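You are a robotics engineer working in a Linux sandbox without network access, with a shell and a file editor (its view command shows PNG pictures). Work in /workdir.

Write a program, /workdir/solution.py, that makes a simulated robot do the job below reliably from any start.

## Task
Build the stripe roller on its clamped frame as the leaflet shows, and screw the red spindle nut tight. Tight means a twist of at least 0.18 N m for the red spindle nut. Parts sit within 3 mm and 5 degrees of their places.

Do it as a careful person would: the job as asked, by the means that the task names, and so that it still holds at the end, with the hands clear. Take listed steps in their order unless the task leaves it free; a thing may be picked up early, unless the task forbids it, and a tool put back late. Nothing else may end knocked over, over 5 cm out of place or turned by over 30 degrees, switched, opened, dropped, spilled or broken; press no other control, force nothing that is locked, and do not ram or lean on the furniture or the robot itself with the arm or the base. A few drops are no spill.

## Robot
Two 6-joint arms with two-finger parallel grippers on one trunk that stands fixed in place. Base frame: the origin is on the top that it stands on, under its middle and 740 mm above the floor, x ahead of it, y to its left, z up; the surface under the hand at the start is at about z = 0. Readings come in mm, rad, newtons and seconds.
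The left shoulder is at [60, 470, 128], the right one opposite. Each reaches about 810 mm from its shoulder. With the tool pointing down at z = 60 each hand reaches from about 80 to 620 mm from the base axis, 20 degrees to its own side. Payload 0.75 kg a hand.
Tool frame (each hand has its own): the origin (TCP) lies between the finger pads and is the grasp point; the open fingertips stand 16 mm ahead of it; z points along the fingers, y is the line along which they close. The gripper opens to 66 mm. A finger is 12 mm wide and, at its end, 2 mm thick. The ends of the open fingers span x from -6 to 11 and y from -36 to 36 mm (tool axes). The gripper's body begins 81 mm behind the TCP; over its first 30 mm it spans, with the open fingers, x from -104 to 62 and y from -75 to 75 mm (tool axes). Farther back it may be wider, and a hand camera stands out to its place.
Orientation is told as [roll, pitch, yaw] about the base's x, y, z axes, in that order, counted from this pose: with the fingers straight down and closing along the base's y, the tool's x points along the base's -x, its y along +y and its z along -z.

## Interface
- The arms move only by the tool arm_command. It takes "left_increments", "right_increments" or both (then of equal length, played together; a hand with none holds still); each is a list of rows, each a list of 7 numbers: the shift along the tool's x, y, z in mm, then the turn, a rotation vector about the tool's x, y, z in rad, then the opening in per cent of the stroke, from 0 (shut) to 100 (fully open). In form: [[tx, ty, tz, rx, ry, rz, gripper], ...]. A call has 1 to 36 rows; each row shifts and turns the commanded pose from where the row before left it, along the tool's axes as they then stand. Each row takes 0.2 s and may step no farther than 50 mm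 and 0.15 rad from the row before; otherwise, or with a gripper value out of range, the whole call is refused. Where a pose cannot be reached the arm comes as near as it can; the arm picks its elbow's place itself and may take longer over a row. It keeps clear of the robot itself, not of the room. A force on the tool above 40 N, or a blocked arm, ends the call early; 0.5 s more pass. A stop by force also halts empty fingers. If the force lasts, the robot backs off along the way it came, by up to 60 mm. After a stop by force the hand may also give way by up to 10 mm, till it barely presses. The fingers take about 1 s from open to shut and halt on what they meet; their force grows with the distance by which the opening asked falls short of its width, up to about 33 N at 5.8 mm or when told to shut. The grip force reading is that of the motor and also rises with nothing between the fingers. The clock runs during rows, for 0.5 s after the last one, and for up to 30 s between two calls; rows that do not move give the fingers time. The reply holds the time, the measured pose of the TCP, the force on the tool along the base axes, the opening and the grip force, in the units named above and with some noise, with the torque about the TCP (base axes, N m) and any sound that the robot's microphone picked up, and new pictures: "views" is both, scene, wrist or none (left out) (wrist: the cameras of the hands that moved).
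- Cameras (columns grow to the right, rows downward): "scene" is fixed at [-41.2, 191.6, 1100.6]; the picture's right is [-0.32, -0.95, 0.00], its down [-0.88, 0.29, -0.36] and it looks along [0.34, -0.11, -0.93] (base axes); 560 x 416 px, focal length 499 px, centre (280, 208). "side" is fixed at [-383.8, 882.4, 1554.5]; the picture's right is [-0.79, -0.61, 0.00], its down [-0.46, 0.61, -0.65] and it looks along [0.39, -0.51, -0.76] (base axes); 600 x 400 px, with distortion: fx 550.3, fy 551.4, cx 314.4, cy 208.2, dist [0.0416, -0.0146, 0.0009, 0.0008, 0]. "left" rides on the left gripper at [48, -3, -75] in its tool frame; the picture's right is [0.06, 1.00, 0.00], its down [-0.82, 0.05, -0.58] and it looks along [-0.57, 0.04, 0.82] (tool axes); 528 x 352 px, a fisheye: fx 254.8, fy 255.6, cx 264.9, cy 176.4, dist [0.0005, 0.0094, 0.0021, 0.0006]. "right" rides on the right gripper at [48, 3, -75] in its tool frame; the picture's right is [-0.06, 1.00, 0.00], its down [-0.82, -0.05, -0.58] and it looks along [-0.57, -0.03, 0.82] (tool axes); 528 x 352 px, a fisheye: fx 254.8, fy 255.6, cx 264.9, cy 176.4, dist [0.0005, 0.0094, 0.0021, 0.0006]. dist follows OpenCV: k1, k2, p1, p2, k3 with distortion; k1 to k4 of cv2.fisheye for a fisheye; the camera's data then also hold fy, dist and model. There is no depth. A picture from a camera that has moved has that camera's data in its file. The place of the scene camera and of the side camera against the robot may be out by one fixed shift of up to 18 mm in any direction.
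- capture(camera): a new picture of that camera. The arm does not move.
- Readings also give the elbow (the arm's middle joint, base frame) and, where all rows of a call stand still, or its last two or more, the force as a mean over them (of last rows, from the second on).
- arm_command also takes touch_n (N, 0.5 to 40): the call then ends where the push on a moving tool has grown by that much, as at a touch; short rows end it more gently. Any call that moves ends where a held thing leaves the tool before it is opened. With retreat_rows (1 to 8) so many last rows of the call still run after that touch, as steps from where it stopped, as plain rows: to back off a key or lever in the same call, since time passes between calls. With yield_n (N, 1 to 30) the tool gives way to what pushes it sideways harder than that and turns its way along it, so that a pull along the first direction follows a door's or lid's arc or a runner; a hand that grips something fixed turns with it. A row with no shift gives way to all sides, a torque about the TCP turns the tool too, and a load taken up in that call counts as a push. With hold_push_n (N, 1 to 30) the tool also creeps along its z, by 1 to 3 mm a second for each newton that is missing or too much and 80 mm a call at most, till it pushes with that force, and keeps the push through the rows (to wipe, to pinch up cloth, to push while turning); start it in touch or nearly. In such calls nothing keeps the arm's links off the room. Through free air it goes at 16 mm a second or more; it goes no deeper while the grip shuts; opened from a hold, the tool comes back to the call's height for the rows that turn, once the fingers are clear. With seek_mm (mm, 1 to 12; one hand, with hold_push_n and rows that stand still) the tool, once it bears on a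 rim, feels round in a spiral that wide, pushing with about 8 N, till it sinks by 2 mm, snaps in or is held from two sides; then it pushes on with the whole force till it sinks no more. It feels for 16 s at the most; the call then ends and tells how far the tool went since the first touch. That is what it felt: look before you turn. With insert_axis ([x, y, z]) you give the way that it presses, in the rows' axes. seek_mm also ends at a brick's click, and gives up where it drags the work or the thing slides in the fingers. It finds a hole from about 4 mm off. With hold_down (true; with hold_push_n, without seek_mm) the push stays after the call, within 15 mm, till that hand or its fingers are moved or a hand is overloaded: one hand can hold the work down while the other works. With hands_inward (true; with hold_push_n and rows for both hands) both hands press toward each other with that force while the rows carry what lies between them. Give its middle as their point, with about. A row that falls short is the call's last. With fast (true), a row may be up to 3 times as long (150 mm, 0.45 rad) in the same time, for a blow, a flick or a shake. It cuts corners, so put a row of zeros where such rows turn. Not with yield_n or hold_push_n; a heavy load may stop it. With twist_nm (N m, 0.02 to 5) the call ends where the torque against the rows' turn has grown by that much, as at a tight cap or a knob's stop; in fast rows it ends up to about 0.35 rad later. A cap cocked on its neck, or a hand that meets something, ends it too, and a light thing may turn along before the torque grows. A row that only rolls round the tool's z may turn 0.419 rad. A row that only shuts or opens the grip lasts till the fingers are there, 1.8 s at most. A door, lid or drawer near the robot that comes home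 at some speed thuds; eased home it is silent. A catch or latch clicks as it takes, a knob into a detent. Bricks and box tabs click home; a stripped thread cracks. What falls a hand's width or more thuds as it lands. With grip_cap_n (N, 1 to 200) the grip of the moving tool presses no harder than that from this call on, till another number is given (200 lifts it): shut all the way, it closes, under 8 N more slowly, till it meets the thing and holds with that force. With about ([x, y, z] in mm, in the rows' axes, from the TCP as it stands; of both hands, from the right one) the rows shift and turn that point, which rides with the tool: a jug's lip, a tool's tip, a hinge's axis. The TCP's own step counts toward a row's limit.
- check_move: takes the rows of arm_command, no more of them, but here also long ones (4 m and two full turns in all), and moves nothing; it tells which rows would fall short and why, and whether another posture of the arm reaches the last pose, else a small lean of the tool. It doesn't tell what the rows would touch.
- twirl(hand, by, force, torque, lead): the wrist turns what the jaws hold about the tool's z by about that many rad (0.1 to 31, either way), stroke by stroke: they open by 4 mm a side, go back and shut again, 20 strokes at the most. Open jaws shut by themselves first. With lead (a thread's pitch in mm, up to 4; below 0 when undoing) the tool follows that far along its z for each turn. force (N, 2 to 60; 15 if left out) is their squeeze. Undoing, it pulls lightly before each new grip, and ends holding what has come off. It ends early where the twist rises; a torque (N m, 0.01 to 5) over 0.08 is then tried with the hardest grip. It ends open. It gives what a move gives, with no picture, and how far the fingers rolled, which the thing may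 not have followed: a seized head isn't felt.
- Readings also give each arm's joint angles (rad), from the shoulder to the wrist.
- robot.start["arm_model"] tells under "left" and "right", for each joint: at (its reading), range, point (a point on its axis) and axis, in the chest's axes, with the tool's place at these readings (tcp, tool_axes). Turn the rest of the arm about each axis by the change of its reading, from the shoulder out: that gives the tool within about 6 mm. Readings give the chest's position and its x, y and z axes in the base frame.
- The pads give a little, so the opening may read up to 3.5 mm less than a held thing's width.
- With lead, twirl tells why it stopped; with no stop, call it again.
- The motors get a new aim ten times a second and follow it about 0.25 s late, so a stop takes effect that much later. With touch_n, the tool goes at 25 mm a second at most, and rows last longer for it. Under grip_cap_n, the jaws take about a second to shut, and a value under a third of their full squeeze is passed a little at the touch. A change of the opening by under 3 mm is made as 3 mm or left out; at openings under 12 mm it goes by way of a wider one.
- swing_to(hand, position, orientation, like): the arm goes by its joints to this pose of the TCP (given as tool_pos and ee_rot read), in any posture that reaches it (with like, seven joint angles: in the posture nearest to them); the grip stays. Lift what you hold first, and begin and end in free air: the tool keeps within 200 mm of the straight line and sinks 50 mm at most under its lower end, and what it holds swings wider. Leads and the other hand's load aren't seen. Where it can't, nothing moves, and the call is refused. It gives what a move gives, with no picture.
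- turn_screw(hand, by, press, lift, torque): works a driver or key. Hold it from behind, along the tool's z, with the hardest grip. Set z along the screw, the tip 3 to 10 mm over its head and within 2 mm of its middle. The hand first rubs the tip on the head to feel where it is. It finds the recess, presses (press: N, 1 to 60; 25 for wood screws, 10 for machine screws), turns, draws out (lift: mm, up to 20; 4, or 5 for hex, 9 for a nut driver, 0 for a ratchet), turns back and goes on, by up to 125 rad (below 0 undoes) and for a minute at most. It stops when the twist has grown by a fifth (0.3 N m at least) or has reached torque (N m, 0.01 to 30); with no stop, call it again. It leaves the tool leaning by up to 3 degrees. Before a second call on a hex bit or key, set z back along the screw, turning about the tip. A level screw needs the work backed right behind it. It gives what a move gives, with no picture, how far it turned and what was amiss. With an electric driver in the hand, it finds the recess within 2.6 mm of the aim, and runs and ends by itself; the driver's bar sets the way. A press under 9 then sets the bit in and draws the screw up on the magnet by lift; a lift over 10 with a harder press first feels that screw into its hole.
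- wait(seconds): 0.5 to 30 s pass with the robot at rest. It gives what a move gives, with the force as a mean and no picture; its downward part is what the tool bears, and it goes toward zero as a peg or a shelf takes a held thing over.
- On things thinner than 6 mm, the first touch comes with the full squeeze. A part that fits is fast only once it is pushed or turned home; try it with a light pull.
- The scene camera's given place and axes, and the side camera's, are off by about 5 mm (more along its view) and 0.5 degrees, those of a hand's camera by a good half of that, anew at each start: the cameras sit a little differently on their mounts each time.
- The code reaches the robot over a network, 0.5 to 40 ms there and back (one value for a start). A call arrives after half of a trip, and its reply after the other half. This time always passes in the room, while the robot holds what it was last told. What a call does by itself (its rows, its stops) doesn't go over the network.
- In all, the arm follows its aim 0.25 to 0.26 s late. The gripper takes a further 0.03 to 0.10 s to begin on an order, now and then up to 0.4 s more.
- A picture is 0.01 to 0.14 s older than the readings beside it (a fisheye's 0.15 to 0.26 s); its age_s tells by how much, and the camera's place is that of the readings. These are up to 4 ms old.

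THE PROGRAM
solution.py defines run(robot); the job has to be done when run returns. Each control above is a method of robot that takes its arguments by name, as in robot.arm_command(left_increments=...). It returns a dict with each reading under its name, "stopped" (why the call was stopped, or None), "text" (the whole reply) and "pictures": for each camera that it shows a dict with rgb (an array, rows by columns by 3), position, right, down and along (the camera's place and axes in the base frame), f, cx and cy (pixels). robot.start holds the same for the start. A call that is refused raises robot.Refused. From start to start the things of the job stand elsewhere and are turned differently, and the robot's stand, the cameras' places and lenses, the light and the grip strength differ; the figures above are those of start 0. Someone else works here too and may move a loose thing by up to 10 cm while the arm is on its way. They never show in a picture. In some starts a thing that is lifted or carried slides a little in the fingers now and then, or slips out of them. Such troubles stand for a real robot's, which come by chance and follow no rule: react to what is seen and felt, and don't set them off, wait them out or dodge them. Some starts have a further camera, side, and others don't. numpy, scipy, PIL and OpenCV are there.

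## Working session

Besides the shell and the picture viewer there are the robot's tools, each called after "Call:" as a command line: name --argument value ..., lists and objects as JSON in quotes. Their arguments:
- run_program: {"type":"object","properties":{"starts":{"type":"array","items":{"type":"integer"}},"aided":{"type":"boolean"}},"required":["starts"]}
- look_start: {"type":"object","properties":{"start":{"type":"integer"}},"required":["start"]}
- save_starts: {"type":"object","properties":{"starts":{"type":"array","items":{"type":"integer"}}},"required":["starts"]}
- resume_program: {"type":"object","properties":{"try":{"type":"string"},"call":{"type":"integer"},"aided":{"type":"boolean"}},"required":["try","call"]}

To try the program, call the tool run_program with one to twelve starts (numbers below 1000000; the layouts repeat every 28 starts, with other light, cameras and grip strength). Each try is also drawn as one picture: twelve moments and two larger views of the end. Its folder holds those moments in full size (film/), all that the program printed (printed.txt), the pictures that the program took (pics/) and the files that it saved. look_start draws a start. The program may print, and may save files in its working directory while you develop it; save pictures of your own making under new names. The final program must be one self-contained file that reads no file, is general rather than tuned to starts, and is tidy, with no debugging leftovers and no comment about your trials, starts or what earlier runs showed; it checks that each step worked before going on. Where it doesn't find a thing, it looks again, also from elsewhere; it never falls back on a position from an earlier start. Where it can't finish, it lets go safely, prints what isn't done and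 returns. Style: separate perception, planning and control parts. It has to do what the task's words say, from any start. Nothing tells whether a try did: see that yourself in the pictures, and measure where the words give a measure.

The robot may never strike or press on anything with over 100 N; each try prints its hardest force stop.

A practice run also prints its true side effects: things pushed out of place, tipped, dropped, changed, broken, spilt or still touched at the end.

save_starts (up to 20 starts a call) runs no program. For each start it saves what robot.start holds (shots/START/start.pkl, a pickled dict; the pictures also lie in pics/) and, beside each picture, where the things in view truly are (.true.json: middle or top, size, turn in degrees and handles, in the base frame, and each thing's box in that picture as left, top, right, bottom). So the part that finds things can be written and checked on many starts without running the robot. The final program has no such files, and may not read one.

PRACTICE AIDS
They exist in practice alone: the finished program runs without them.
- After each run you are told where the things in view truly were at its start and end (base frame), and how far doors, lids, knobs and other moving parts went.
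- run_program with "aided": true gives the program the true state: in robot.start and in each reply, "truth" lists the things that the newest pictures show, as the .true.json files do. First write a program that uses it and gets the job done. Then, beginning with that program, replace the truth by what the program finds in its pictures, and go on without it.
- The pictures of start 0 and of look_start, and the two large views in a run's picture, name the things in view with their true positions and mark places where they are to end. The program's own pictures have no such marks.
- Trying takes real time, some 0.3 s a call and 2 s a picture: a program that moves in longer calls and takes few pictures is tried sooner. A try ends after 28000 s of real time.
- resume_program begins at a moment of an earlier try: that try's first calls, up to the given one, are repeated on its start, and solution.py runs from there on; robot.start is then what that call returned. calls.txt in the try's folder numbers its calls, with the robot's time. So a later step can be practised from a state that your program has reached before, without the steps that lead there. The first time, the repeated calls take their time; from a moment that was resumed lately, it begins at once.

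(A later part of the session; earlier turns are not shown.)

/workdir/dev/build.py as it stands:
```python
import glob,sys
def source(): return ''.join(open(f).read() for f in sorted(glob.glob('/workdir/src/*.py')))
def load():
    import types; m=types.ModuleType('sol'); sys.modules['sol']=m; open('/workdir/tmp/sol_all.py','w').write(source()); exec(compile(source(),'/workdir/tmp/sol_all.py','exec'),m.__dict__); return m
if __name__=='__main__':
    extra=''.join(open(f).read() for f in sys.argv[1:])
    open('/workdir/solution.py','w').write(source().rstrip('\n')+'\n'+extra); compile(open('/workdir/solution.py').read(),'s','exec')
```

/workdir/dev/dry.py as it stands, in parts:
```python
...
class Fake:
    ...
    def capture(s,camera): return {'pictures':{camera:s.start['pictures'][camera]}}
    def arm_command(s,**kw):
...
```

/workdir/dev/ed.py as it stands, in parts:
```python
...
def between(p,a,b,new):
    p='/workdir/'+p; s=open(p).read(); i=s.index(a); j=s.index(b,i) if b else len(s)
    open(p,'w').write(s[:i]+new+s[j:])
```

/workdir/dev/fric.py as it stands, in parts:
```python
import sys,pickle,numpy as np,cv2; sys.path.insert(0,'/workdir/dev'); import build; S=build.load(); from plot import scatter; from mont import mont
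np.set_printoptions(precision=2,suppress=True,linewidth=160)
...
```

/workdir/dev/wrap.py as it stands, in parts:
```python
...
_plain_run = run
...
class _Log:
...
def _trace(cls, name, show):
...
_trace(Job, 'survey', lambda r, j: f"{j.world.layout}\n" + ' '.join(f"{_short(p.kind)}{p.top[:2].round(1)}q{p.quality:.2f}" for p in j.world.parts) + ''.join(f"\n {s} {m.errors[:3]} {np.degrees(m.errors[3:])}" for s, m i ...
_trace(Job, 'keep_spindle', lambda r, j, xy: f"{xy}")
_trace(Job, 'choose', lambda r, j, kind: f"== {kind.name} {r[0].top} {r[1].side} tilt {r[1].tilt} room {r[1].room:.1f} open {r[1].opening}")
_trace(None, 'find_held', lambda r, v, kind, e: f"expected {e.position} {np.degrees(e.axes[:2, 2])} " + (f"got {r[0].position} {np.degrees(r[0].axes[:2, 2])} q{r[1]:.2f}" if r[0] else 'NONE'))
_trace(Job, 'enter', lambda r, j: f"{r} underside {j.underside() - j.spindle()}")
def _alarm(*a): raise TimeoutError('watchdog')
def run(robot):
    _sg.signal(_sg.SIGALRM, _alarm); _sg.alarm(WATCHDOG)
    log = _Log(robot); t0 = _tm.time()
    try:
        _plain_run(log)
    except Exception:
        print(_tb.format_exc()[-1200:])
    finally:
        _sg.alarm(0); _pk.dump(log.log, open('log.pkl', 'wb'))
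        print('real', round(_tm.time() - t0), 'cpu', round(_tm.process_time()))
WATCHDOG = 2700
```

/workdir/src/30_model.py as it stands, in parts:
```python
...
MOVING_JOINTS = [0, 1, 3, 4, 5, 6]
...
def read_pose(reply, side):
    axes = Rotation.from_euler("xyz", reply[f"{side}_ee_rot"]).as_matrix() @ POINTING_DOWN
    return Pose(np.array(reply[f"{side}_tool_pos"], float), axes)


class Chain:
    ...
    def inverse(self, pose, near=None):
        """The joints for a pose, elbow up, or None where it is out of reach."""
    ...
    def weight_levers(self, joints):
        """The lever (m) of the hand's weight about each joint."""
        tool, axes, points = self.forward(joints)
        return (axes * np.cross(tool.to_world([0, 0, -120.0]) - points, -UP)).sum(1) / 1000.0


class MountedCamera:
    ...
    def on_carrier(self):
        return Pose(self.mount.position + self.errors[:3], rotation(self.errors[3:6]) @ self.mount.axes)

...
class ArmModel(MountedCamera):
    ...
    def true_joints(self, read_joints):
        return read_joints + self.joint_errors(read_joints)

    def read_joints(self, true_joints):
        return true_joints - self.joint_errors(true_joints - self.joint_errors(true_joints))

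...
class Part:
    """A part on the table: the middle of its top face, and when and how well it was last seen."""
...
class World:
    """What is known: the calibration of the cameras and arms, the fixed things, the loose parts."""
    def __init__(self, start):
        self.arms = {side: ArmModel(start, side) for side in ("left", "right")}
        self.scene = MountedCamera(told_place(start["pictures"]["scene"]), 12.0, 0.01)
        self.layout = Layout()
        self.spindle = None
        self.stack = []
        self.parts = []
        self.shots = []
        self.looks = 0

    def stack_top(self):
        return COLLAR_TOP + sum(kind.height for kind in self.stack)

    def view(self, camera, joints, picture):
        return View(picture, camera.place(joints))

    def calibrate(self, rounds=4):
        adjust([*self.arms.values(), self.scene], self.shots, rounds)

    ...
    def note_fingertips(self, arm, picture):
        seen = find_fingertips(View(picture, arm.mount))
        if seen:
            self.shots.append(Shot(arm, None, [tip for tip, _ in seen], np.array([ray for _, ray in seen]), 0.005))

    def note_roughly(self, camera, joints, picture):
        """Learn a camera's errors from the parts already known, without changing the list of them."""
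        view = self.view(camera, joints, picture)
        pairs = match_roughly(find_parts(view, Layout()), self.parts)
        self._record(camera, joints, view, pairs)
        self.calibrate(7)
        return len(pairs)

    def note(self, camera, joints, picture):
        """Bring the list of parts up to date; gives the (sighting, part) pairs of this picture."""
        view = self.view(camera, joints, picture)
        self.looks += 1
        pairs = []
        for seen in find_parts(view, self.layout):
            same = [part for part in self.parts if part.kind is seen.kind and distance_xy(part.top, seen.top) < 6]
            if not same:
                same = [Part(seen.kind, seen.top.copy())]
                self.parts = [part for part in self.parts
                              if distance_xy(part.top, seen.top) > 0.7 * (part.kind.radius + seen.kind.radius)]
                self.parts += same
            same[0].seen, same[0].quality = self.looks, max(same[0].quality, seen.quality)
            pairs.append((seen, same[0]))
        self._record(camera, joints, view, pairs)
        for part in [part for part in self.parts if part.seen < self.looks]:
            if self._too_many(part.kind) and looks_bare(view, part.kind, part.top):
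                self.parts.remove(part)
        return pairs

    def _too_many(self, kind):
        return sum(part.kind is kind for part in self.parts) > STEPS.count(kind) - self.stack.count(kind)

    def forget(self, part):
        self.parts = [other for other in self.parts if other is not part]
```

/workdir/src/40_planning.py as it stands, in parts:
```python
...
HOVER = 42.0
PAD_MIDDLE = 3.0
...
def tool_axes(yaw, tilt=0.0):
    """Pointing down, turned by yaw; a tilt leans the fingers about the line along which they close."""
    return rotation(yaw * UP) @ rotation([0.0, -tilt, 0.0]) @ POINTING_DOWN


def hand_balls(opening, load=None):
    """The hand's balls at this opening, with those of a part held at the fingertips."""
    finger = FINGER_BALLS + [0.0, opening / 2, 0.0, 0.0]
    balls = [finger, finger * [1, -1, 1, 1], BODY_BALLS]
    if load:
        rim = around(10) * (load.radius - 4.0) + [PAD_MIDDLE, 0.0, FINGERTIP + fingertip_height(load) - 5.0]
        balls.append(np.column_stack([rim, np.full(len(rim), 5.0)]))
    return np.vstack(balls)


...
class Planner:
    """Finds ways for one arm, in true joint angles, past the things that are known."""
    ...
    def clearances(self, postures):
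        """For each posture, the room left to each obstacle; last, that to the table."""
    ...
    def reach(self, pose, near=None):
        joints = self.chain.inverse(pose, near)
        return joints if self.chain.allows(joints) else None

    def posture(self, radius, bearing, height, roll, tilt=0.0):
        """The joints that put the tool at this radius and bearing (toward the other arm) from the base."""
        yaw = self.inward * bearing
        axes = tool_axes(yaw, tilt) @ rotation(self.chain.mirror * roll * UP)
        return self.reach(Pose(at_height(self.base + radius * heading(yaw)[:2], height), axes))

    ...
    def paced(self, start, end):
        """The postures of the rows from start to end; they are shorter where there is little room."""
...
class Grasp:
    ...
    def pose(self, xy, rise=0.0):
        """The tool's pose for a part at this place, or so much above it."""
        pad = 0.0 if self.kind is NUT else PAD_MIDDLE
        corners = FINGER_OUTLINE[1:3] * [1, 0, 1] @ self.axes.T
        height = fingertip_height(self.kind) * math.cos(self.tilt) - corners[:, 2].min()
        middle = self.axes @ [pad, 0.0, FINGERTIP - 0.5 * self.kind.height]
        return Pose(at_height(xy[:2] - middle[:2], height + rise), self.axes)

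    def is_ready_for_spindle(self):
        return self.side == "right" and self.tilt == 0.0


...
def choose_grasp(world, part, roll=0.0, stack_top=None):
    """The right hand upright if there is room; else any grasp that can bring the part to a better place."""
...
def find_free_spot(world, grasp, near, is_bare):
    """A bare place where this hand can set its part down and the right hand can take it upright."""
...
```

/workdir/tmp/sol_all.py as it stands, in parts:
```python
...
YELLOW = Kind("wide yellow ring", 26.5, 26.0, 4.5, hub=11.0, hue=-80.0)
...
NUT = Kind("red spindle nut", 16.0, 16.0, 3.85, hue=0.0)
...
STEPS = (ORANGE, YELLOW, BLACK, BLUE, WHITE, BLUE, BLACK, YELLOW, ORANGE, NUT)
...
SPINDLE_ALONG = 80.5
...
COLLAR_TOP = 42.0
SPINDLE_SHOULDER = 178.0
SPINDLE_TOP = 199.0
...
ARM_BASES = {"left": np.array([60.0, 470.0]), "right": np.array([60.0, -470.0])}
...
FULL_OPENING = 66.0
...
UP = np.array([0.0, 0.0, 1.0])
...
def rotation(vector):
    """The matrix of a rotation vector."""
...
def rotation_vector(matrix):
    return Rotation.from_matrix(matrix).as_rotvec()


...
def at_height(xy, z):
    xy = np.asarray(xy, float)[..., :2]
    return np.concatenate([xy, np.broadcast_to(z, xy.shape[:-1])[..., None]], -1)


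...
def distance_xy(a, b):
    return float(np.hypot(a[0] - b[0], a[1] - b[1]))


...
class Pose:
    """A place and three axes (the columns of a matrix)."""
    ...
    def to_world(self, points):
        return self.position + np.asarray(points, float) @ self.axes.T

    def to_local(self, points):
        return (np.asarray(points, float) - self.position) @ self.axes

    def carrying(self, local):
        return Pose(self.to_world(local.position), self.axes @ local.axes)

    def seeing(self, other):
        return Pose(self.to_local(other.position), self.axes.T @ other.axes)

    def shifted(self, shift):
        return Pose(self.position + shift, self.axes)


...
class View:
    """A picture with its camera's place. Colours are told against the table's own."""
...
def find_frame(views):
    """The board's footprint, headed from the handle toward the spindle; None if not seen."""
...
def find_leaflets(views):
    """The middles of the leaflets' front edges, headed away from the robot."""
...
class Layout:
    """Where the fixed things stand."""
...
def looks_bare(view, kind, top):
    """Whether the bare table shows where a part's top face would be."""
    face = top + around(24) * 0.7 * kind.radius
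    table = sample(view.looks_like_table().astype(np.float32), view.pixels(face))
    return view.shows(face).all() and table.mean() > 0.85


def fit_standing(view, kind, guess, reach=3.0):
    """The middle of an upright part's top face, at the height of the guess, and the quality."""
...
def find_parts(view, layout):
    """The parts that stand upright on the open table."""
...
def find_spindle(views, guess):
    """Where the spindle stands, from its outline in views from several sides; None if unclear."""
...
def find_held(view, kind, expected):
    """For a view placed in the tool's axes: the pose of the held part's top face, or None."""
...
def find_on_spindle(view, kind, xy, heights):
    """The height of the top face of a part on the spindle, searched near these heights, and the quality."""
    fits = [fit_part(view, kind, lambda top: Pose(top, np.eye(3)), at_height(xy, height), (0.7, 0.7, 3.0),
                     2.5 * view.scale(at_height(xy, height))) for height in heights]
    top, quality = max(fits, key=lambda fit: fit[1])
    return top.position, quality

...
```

View /workdir/tmp/m.png

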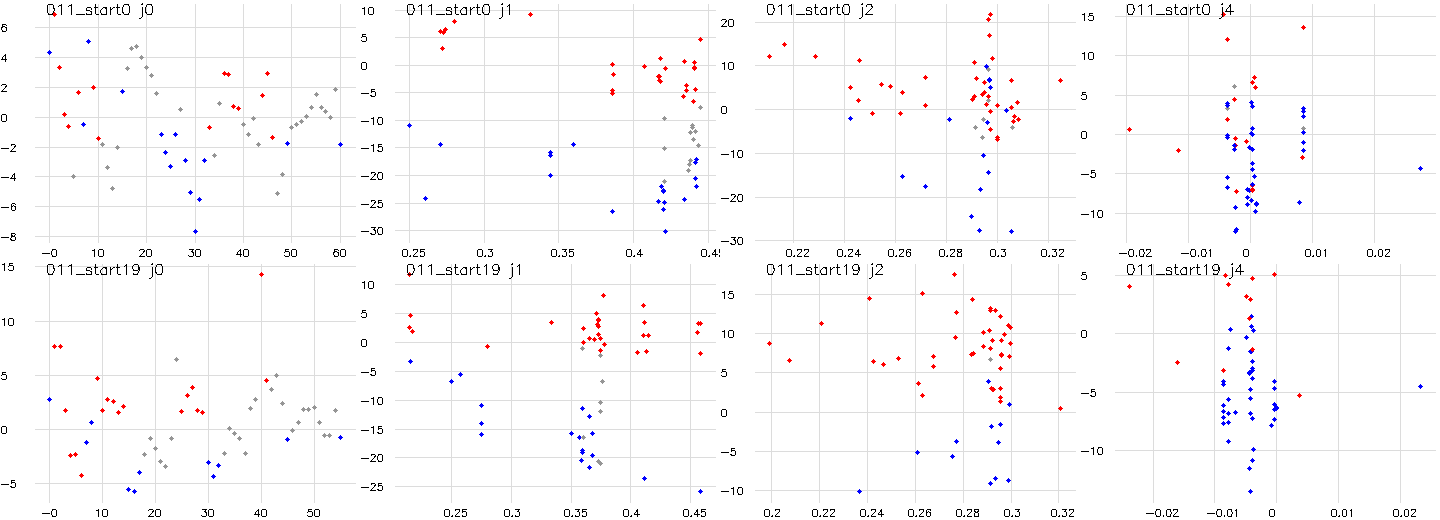

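```bash
cd /workdir; cat > src/50_control.py <<'E'

# --------------------------------------------------------------------------------------
# Control
# --------------------------------------------------------------------------------------

MOST_ROWS = 36
PARKED = (250.0, 0.0, 300.0, 0.0)

# A joint rests behind its command by its friction, and the shoulder sinks under the arm's weight.
JOINT_FRICTION = np.array([0.002, 0.009, 0.006, 0.0, 0.003, 0.002])
FRICTION_TRAVEL = 0.008
SHOULDER_SAG = np.array([0.0, -0.023, 0.0, 0.0, 0.0, 0.0])
MOST_TRIM = np.array([9.0, 9.0, 14.0, 0.05, 0.05, 0.05])


class Setback(Exception):
    """A step did not work, and may be tried again."""


class Unfinished(Exception):
    """The job cannot be carried on."""


class Hand:
    """Moves one arm. Goals are true poses; the trim makes up for what the arm still misses them by.

    load is the kind of part that it carries, and held that part's top face in the tool's axes.
    """

    def __init__(self, robot, world, side):
        self.robot, self.world, self.side = robot, world, side
        self.model = world.arms[side]
        self.chain = self.model.chain
        self.asked_opening = FULL_OPENING
        self.load = self.held = None
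        self.parked = False
        self.trim, self.drag = np.zeros(6), np.zeros(6)
        self._take_reply(robot.start, restart=True)

    # Readings

    def _take_reply(self, reply, restart):
        """Note the readings. After a call that ended elsewhere than told, go on from where the arm is."""
        measured = read_pose(reply, self.side)
        readings = np.array(reply[f"{self.side}_joint angles"])[MOVING_JOINTS]
        finer = self.chain.inverse(measured, readings)
        self.joints = readings if finer is None else finer
        self.opening = reply[f"{self.side}_opening"]
        self.twist = float(np.array(reply[f"{self.side}_wrist_torque"]) @ -measured.axes[:, 2])
        if restart:
            self.command, self.aimed = measured, self.joints

    def pose(self):
        return self.chain.pose(self.model.true_joints(self.joints))

    def aim(self):
        return self.chain.pose(self.model.true_joints(self.aimed))

    def miss(self):
        """From the tool to where it was aimed: the shift, then the turn."""
        aim, tool = self.aim(), self.pose()
        return np.r_[aim.position - tool.position, rotation_vector(aim.axes @ tool.axes.T)]

    def grips(self, kind):
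        return 2 * kind.radius - 7.0 < self.opening < 2 * kind.radius + 2.0

    def picture(self):
        return self.robot.capture(camera=self.side)["pictures"][self.side]

    def view(self):
        return self.world.view(self.model, self.joints, self.picture())

    def planner(self):
        return Planner(self.world, self.side, 2 * self.load.radius if self.load else self.asked_opening, self.load)

    # Rows

    def _rows_to(self, true_joints):
        """The rows to a near posture, with friction, sag and the trim made up for."""
        joints = self.model.read_joints(true_joints)
        self.drag = (self.drag + (joints - self.aimed) / FRICTION_TRAVEL).clip(-1.0, 1.0)
        self.aimed = joints
        pose = self.chain.pose(joints + JOINT_FRICTION * self.drag + SHOULDER_SAG * self.chain.weight_levers(joints))
        pose = Pose(pose.position + self.trim[:3], rotation(self.trim[3:]) @ pose.axes)
        move, self.command = self.command.seeing(pose), pose
        turn = rotation_vector(move.axes)
        count = math.ceil(max(np.linalg.norm(move.position) / 48.0, np.linalg.norm(turn) / 0.145, 1e-6))
        return [[*(move.position / count) @ rotation(turn * i / count), *(turn / count)] for i in range(count)]

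    def _play(self, rows, still=0, **options):
        """Play rows with the opening asked; tells whether they all ran."""
        opening = 100 * self.asked_opening / FULL_OPENING
        rows = [[float(value) for value in (*row, opening)] for row in rows + [np.zeros(6)] * still]
        for first in range(0, len(rows), MOST_ROWS):
            reply = self.robot.arm_command(**{f"{self.side}_increments": rows[first:first + MOST_ROWS]}, **options)
            cut_short = bool(reply["stopped"]) or any("out of reach" in key for key in reply)
            self._take_reply(reply, restart=cut_short or "hold_push_n" in options)
            if cut_short:
                break
        if self.load and cut_short and rows[0][:6] != [0.0] * 6:
            self.rest(2)
        if self.load and not self.grips(self.load):
            kind, self.load = self.load, None
            raise Setback(f"the {kind.name} slipped out of the fingers")
        return not cut_short

    def rest(self, rows, **options):
        return self._play([], rows, **options)

    def set_opening(self, opening, **options):
        self.asked_opening = min(opening, FULL_OPENING)
        self.rest(2, **options)

    def release(self, opening):
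        self.load = None
        self.set_opening(opening)

    # Moves

    def travel(self, goal, opening=None):
        """Go to a posture by a clear way, and have the fingers at this opening there."""
        self.parked = False
        self.asked_opening = max(self.asked_opening, opening or 0.0)
        planner = self.planner()
        route = planner.route(self.model.true_joints(self.aimed), goal)
        if route is None:
            raise Setback(f"the {self.side} arm finds no way")
        rows, self.trim = [], np.zeros(6)
        for start, end in zip(route, route[1:]):
            rows += [row for joints in planner.paced(start, end) for row in self._rows_to(joints)] + [np.zeros(6)]
        if not self._play(rows, still=1):
            raise Setback(f"the {self.side} arm was stopped on its way")
        if opening and opening < self.asked_opening - 2.0:
            self.set_opening(opening)

    def can_stand_at(self, joints):
        return joints is not None and self.planner().clearances([joints]).min() > 10.0

    def park(self):
        if not self.parked:
            self.travel(self.planner().posture(*PARKED), None if self.load else FULL_OPENING)
            self.parked = True

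    def slide(self, goal, step=10.0, still=1):
        """Go straight to a true pose, so many mm a row; tells whether all rows ran."""
        start, joints = self.aim(), self.model.true_joints(self.aimed)
        shift, turn = goal.position - start.position, rotation_vector(goal.axes @ start.axes.T)
        count = math.ceil(max(np.linalg.norm(shift) / step, np.linalg.norm(turn) / 0.05, 1e-6))
        postures = []
        for share in np.linspace(0.0, 1.0, count + 1)[1:]:
            joints = self.chain.inverse(Pose(start.position + share * shift, rotation(share * turn) @ start.axes), joints)
            if joints is None:
                return False
            postures.append(joints)
        return self._play([row for joints in postures for row in self._rows_to(joints)], still)

    def retrim(self, level=1.0, upright=1.0, turn=0.7):
        """Add these shares of the present miss to the trim."""
        self.trim = (self.trim + self.miss() * [level, level, upright, turn, turn, turn]).clip(-MOST_TRIM, MOST_TRIM)

    def descend(self, goal, stages):
        """Come down on a goal by way of these heights above it, trimming at each."""
        self.retrim(upright=0.0)
        for rank, height in enumerate(stages):
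            drop = self.pose().position[2] - goal.position[2] - height
            if rank and drop < 0.5:
                continue
            if rank:
                self.retrim()
            if not self.slide(goal.shifted(height * UP), np.clip(drop / 3, 1.5, 8.0)):
                return False
        return True

    def rise(self, goal, step=10.0):
        self.trim = np.zeros(6)
        self.slide(goal, step, still=0)

    def settle(self, goal, within):
        """Trim until the tool rests so near a goal."""
        for _ in range(5):
            self.slide(goal)
            if np.abs(self.miss()[:3]).max() < within:
                return
            self.retrim()

    def roll(self, angle, step, **options):
        """Turn about the tool's z, so many rad a row; tells whether all rows ran."""
        count = max(1, math.ceil(abs(angle) / step))
        self.command = Pose(self.command.position, self.command.axes @ rotation(angle * UP))
        self.aimed = self.aimed + [0, 0, 0, 0, 0, self.chain.mirror * angle]
        return self._play([[0, 0, 0, 0, 0, angle / count]] * count, still=1, **options)

    def roll_to(self, roll, step, **options):
        return self.roll(self.chain.mirror * (roll - self.aimed[5]), step, **options)
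E
cat > src/60_job.py <<'E'

# --------------------------------------------------------------------------------------
# The job
# --------------------------------------------------------------------------------------

# Places to look from: radius, bearing, height, roll and tilt.
SURVEYS = {
    "right": ((280, 0.2, 290, -0.9, 0.0), (330, 0.6, 280, 1.2, 0.0), (400, 0.75, 270, -1.0, -0.15),
              (330, 1.0, 290, -2.0, -0.25), (370, 1.1, 260, 0.0, 0.25), (420, 1.2, 270, 1.5, 0.1)),
    "left": ((350, 1.0, 270, -0.5, 0.2), (420, 0.95, 260, -1.6, 0.0), (450, 1.3, 240, -0.2, 0.25),
             (400, 1.25, 200, 0.7, 0.0), (430, 1.1, 150, -0.9, -0.15)),
}
OVER_SPINDLE = SPINDLE_TOP + 55.0
LOWEST_ON_SPINDLE = SPINDLE_TOP - 72.0
ENTERED = SPINDLE_TOP - 8.0
TRIES = 8

ROLL_END = 2.75
REGRIP_HEIGHT = 22.0
LIGHT_GRIP, FULL_GRIP = 20.0, 200.0
WRIST_STIFFNESS = 5.0
TWIST_NEEDED, TWIST_WANTED = 0.22, 0.3


class Job:
    """Surveys the table, then mounts the parts one by one."""

    def __init__(self, robot):
        self.robot = robot
        self.world = World(robot.start)
        self.hands = {side: Hand(robot, self.world, side) for side in ("left", "right")}
        self.right = self.hands["right"]
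        self.scene_view = None
        self.on_spindle = False

    def build(self):
        self.persist(self.survey)
        self.persist(self.locate_spindle)
        self.persist(self.clear_around_spindle)
        for kind in STEPS[:-1]:
            self.persist(self.mount, kind)
        self.persist(self.start_nut)
        self.persist(self.tighten_nut)
        self.persist(self.withdraw)

    def persist(self, step, *arguments):
        for _ in range(TRIES):
            try:
                return step(*arguments)
            except Setback as setback:
                reason = setback
                print("Trying again:", reason)
        raise Unfinished(reason)

    def use(self, side):
        """This hand, once the other is out of its way."""
        for hand in self.hands.values():
            if hand.side != side:
                hand.park()
        return self.hands[side]

    def withdraw(self):
        self.leave_spindle()
        self.use("right").park()

    # Looking

    def look_at_scene(self):
        picture = self.robot.capture(camera="scene")["pictures"]["scene"]
        self.world.note(self.world.scene, None, picture)
        self.scene_view = self.world.view(self.world.scene, None, picture)
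        return picture

    def read_layout(self, views):
        layout = self.world.layout
        self.world.layout = Layout(find_frame(views) or layout.frame, find_leaflets(views) or layout.leaflets)

    def tour(self, side):
        """Take a hand to each place to look from; gives its camera, joints and picture there."""
        hand = self.use(side)
        for place in SURVEYS[side]:
            joints = hand.planner().posture(*place)
            if hand.can_stand_at(joints):
                hand.travel(joints, FULL_OPENING)
                yield hand.model, hand.joints, hand.picture()

    def survey(self):
        """Find the fixed things and the parts, and calibrate both arms on the parts."""
        world = self.world
        self.read_layout([world.view(world.scene, None, self.robot.start["pictures"]["scene"])])
        self.use("right").park()
        looks = [(world.scene, None, self.look_at_scene())]
        self.read_layout([self.scene_view])
        for side in ("left", "right"):
            for rank, (arm, joints, picture) in enumerate(self.tour(side)):
                if rank < 2:
                    world.note_fingertips(arm, picture)
                world.note_roughly(arm, joints, picture)
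                looks.append((arm, joints, picture))
        self.read_layout([world.view(*look) for look in looks])
        if world.layout.frame is None:
            raise Setback("the frame is not to be seen")
        world.shots = [shot for shot in world.shots if shot.joints is None and shot.camera is not world.scene]
        for look in looks:
            world.note(*look)
        world.calibrate()

    def beside_spindle(self, back=0.0, aside=0.0, height=OVER_SPINDLE):
        """The right arm's posture over the spindle, or drawn back from it or aside."""
        tip = self.world.spindle()
        outward = tip[:2] - ARM_BASES["right"]
        axes = tool_axes(math.atan2(outward[1], outward[0]))
        return self.right.chain.inverse(Pose(at_height(tip, height) + axes @ [back, aside, 0.0], axes))

    def locate_spindle(self):
        hand, world = self.use("right"), self.world
        world.note_spindle(hand.joints, world.layout.frame.pose().to_world([SPINDLE_ALONG, 0.0, 0.0]))
        views = []
        for back, aside in ((0, 40), (0, -40), (15, 0), (-20, 25), (-20, -25), (30, 50), (30, -50)):
            hand.travel(self.beside_spindle(back, aside, OVER_SPINDLE - 10.0))
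            views.append(hand.view())
            xy = find_spindle(views, world.spindle()[:2]) if len(views) > 2 else None
            if xy is not None:
                return world.note_spindle(hand.joints, xy)
        raise Setback("the spindle is not to be seen")

    def search(self, kind):
        """Look for a part from the scene camera, then from the hands."""
        self.withdraw()
        self.look_at_scene()
        for side in ("right", "left"):
            if self.world.parts_of(kind):
                return
            for look in self.tour(side):
                self.world.note(*look)
                if self.world.parts_of(kind):
                    return

    # Parts on the table

    def choose(self, kind):
        """The part of this kind that is easiest to take, with its grasp."""
        if not self.world.parts_of(kind):
            self.search(kind)
        choices = [(part, choose_grasp(self.world, part)) for part in self.world.parts_of(kind)]
        choices = [(part, grasp) for part, grasp in choices if grasp]
        if not choices:
            raise Setback(f"no {kind.name} is found within reach")
        return max(choices, key=lambda choice: (choice[0].quality > 0.6, choice[1].is_ready_for_spindle(),
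                                                choice[1].score))

    def pick(self, part, grasp):
        """Look again from above the part, take it and lift it."""
        hand, world, kind = self.use(grasp.side), self.world, part.kind
        hand.travel(grasp.joints, grasp.opening)
        picture = hand.picture()
        near = [found for seen, found in world.note(hand.model, hand.joints, picture)
                if seen.kind is kind and distance_xy(seen.top, part.top) < 12.0]
        if not near:
            world.forget(part)
            raise Setback(f"the {kind.name} is not where it was")
        part = near[0]
        world.calibrate(2)
        top, _ = fit_standing(world.view(hand.model, hand.joints, picture), kind, part.top)
        arrived = hand.descend(grasp.pose(top), (18.0, 7.0, 0.0)) and hand.miss()[2] > -4.5
        if arrived:
            hand.set_opening(0.0)
        if not (arrived and hand.grips(kind)):
            hand.set_opening(grasp.opening)
            hand.rise(grasp.pose(top, HOVER))
            raise Setback(f"the fingers missed the {kind.name}")
        hand.load, hand.held = kind, hand.pose().seeing(Pose(top, np.eye(3)))
        hand.held.position[1] = 0.0
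        world.forget(part)
        hand.rise(grasp.pose(top, HOVER))

    def is_bare(self, xy):
        return looks_bare(self.scene_view, YELLOW, at_height(xy, 0.0))

    def set_aside(self, grasp):
        """Put the held part down where the right hand can take it upright."""
        hand, kind = self.hands[grasp.side], grasp.kind
        found = find_free_spot(self.world, grasp, hand.pose().position, self.is_bare)
        if found is None:
            raise Unfinished(f"there is no free place for the {kind.name}")
        xy, setting = found
        hand.travel(setting.joints)
        hand.descend(setting.pose(xy, -1.0), (18.0, 7.0, 0.0))
        hand.release(setting.opening)
        self.world.parts.append(Part(kind, at_height(xy, kind.height), quality=1.0))
        hand.rise(setting.pose(xy, HOVER))

    def clear_around_spindle(self):
        """Move away the parts that the growing roller would put out of reach."""
        for part in list(self.world.parts):
            if distance_xy(part.top, self.world.spindle()) < 115.0:
                later = choose_grasp(self.world, part, stack_top=SPINDLE_SHOULDER)
                now = choose_grasp(self.world, part) if not later or later.room < 6.0 else None
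                if now and (not later or now.room > later.room + 2.0):
                    self.pick(part, now)
                    self.set_aside(now)

    def fetch(self, kind):
        """End with a part of this kind upright in the right hand."""
        for _ in range(3):
            if self.right.load is kind:
                return
            part, grasp = self.choose(kind)
            self.pick(part, grasp)
            if not grasp.is_ready_for_spindle():
                self.set_aside(grasp)
        if self.right.load is not kind:
            raise Setback(f"the {kind.name} can't be taken upright")

    # Parts on the spindle

    def in_line(self, underside):
        """The tool's pose that has the held part upright on the spindle's axis, its underside this high."""
        hand = self.right
        tool = hand.chain.pose(self.beside_spindle())
        axes = rotation(np.cross(tool.axes @ hand.held.axes[:, 2], UP)) @ tool.axes
        return Pose(at_height(self.world.spindle(), underside + hand.load.height) - axes @ hand.held.position, axes)

    def underside(self):
        hand = self.right
        return hand.pose().carrying(hand.held).to_world([0.0, 0.0, -hand.load.height])

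    def leave_spindle(self):
        if self.on_spindle:
            hand, aim = self.right, self.right.aim()
            self.on_spindle = False
            hand.rise(Pose(at_height(aim.position, max(OVER_SPINDLE - 10.0, aim.position[2])), aim.axes), 15.0)

    def enter(self, kind):
        """Bring a part over the spindle, see how it sits in the fingers, and lower it over the tip."""
        self.leave_spindle()
        self.fetch(kind)
        hand = self.use("right")
        hand.travel(self.beside_spindle())
        hand.held = find_held(View(hand.picture(), hand.model.on_carrier()), kind, hand.held)[0] or hand.held
        self.on_spindle = True
        hand.descend(self.in_line(SPINDLE_TOP), (18.0, 10.0, 4.0))
        hand.retrim(turn=0.0)
        hand.slide(self.in_line(SPINDLE_TOP - 14.0), 2.5)
        if self.underside()[2] > ENTERED:
            hand.rest(3, hold_push_n=6.0, seek_mm=4.0)
        if self.underside()[2] > ENTERED:
            raise Setback(f"the {kind.name} doesn't go over the spindle's tip")

    def inspect(self, kind, top):
        hand = self.right
        self.leave_spindle()
        hand.travel(self.beside_spindle(90.0), FULL_OPENING)
        found, quality = find_on_spindle(hand.view(), kind, self.world.spindle(), [top])
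        print("    seated", kind.name, found - at_height(self.world.spindle(), top), quality)

    def mount(self, kind):
        """Take a part as far down the spindle as the hand can go, and let it come to its seat."""
        hand, world = self.right, self.world
        self.enter(kind)
        seat = self.in_line(world.stack_top())
        lowest = max(LOWEST_ON_SPINDLE, seat.position[2])
        way = hand.pose().position[2] - lowest
        for rest in np.linspace(way, 0.0, math.ceil(max(way, 0.1) / 35.0) + 1)[1:]:
            hand.retrim(0.5, 0.5, 0.0)
            hand.slide(Pose(at_height(seat.position, lowest + rest), seat.axes), 6.0)
        hand.release(2 * kind.radius + 22.0)
        self.inspect(kind, world.stack_top() + kind.height)
        world.stack.append(kind)
        self.look_at_scene()

    # The nut

    def start_nut(self):
        """Set the nut on the thread, turn it back, then forward under a light push so that it catches."""
        hand = self.right
        self.enter(NUT)
        about = [float(hand.held.position[0]), 0.0, 0.0]
        for roll in (-ROLL_END, 0.0, ROLL_END):
            hand.roll_to(roll, 0.14, hold_push_n=3.0, about=about)
        self.nut_axis = self.underside()
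        hand.release(2 * NUT.radius + 10.0)

    def regrip_nut(self, roll, grip):
        hand = self.right
        hand.release(2 * NUT.radius + 10.0)
        hand.roll_to(roll, 0.41)
        axes = hand.aim().axes
        hand.settle(Pose(at_height(self.nut_axis, self.world.stack_top() + REGRIP_HEIGHT),
                         rotation(np.cross(axes[:, 2], -UP)) @ axes), 1.5)
        hand.set_opening(0.0, grip_cap_n=grip)
        if not hand.grips(NUT):
            raise Setback("the fingers missed the nut")

    def wind_nut(self, idle_twist):
        """Turn the nut on in small steps till it is tight; gives the highest twist."""
        hand = self.right
        self.regrip_nut(0.0, FULL_GRIP)
        most = 0.0
        for _ in range(12):
            twist = abs(hand.twist) - idle_twist
            most = max(most, twist)
            if most > TWIST_WANTED or hand.aimed[5] > 0.45:
                break
            hand.roll(np.clip((TWIST_WANTED + 0.04 - twist) / WRIST_STIFFNESS, 0.02, 0.06), 0.03)
        return most

    def tighten_nut(self):
        hand = self.right
        idle_twists, wound = [], 0
        for _ in range(16):
            self.regrip_nut(-ROLL_END, LIGHT_GRIP)
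            if hand.roll_to(ROLL_END, 0.25, twist_nm=0.1):
                idle_twists.append(abs(hand.twist))
                continue
            twist = self.wind_nut(np.median(idle_twists or [0.08]))
            print("    wound", twist, idle_twists)
            wound += twist > TWIST_NEEDED
            if twist > TWIST_WANTED or wound > 1:
                hand.release(2 * NUT.radius + 22.0)
                return self.inspect(NUT, self.world.stack_top() + NUT.height)
        raise Unfinished("the nut doesn't get tight")


def run(robot):
    job = Job(robot)
    try:
        job.build()
    except (Unfinished, robot.Refused) as trouble:
        print("Not done:", trouble)
E
python3 - <<'E'
import sys; sys.path.insert(0,'/workdir/dev'); from ed import *
sub('src/30_model.py',("        self.spindle = None\n","        self.spindle_seen = None\n"),
("    def view(self, camera",'''    def parts_of(self, kind):
        return [part for part in self.parts if part.kind is kind]

    def note_spindle(self, joints, xy):
        self.spindle_seen = joints, self.arms["right"].place(joints).to_local(at_height(xy, SPINDLE_TOP))

    def spindle(self):
        """The spindle's tip. It is kept as the right hand's camera saw it, to follow the calibration."""
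        joints, in_camera = self.spindle_seen
        return at_height(self.arms["right"].place(joints).to_world(in_camera), SPINDLE_TOP)

    def _behind_stack(self, eye, point):
        if not self.stack:
            return False
        line = point + np.outer(np.linspace(COLLAR_TOP, self.stack_top(), 20) - point[2], eye - point) / (eye - point)[2]
        return np.linalg.norm((line - self.spindle())[:, :2], axis=1).min() < 12.0

    def view(self, camera'''),
("        for seen in find_parts(view, self.layout):\n","        for seen in find_parts(view, self.layout):\n            if self._behind_stack(view.place.position, seen.top):\n                continue\n"),
("return sum(part.kind is kind for part in self.parts) >","return len(self.parts_of(kind)) >"))
sub('src/40_planning.py',("        pad = 0.0 if self.kind is NUT else PAD_MIDDLE\n",""),("[pad, 0.0,","[PAD_MIDDLE, 0.0,"))
between('dev/wrap.py',"_trace(Job, 'keep_spindle'","_trace(Job, 'choose'","_trace(World, 'note_spindle', lambda r, w, j, xy: f\"{xy}\")\n")
between('dev/wrap.py',"_trace(Job, 'enter'","def _alarm","""_trace(Job, 'enter', lambda r, j, k: f"underside {j.underside() - j.world.spindle()}")\n""")
sub('dev/wrap.py',("        print('real',","        print(' ' * 0 + 'real',"),("WATCHDOG = 2700","WATCHDOG = 4000"))
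between('dev/wrap.py',"def run(robot):","WATCHDOG =",'''def run(robot):
    import sys, io
    _sg.signal(_sg.SIGALRM, _alarm); _sg.alarm(WATCHDOG)
    log = _Log(robot); t0 = _tm.time(); out = sys.stdout; sys.stdout = open('trace.txt', 'w', buffering=1)
    try:
        _plain_run(log)
    except Exception:
        print('CRASH', _tb.format_exc()[-700:].replace('\\n', ' | '))
    finally:
        _sg.alarm(0); _pk.dump(log.log, open('log.pkl', 'wb')); sys.stdout.close(); sys.stdout = out
        for line in open('trace.txt'):
            if not line.startswith((' ', 'stroke')) and 'q0.' not in line or 'leant' in line or 'wound' in line: print(line.rstrip()[-260:] if not line.startswith('CRASH') else line)
        print('real', round(_tm.time() - t0), 'cpu', round(_tm.process_time()))
''')
E
python3 dev/build.py dev/wrap.py; timeout 300 python3 dev/dry.py 0 | tail
```

```text
Trying again: the orange end disc is not where it was
Trying again: the orange end disc is not where it was
Trying again: the orange end disc is not where it was
Trying again: the orange end disc is not where it was
Trying again: the orange end disc is not where it was
Trying again: the orange end disc is not where it was
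Trying again: the orange end disc is not where it was
Trying again: the orange end disc is not where it was
Not done: the orange end disc is not where it was
real 57 cpu 58
```

```bash
cd /workdir; ls; ls src dev runs; wc -l src/* solution.py
```

```text
dev
pics
runs
shots
solution.py
src
start0
tmp
dev:
an.py
build.py
dry.py
e1.py
e2.py
e3.py
e4.py
ed.py
explib.py
fric.py
kfit.py
kfit2.py
kin.py
mont.py
obs.py
plot.py
show_tp.py
t_fix.py
t_leaf.py
t_parts.py
t_plan.py
wrap.py
x1.py
x2.py

runs:
003_start25
004_start0
005_start0
005_start12
005_start25
009_start28
009_start56
010_start0
011_start0
011_start19
012_start19
013_start19

src:
00_head.py
10_geometry.py
20_perception.py
30_model.py
40_planning.py
50_control.py
60_job.py
    65 src/00_head.py
   111 src/10_geometry.py
   471 src/20_perception.py
   269 src/30_model.py
   283 src/40_planning.py
   194 src/50_control.py
   330 src/60_job.py
  1786 solution.py
  3509 total
```

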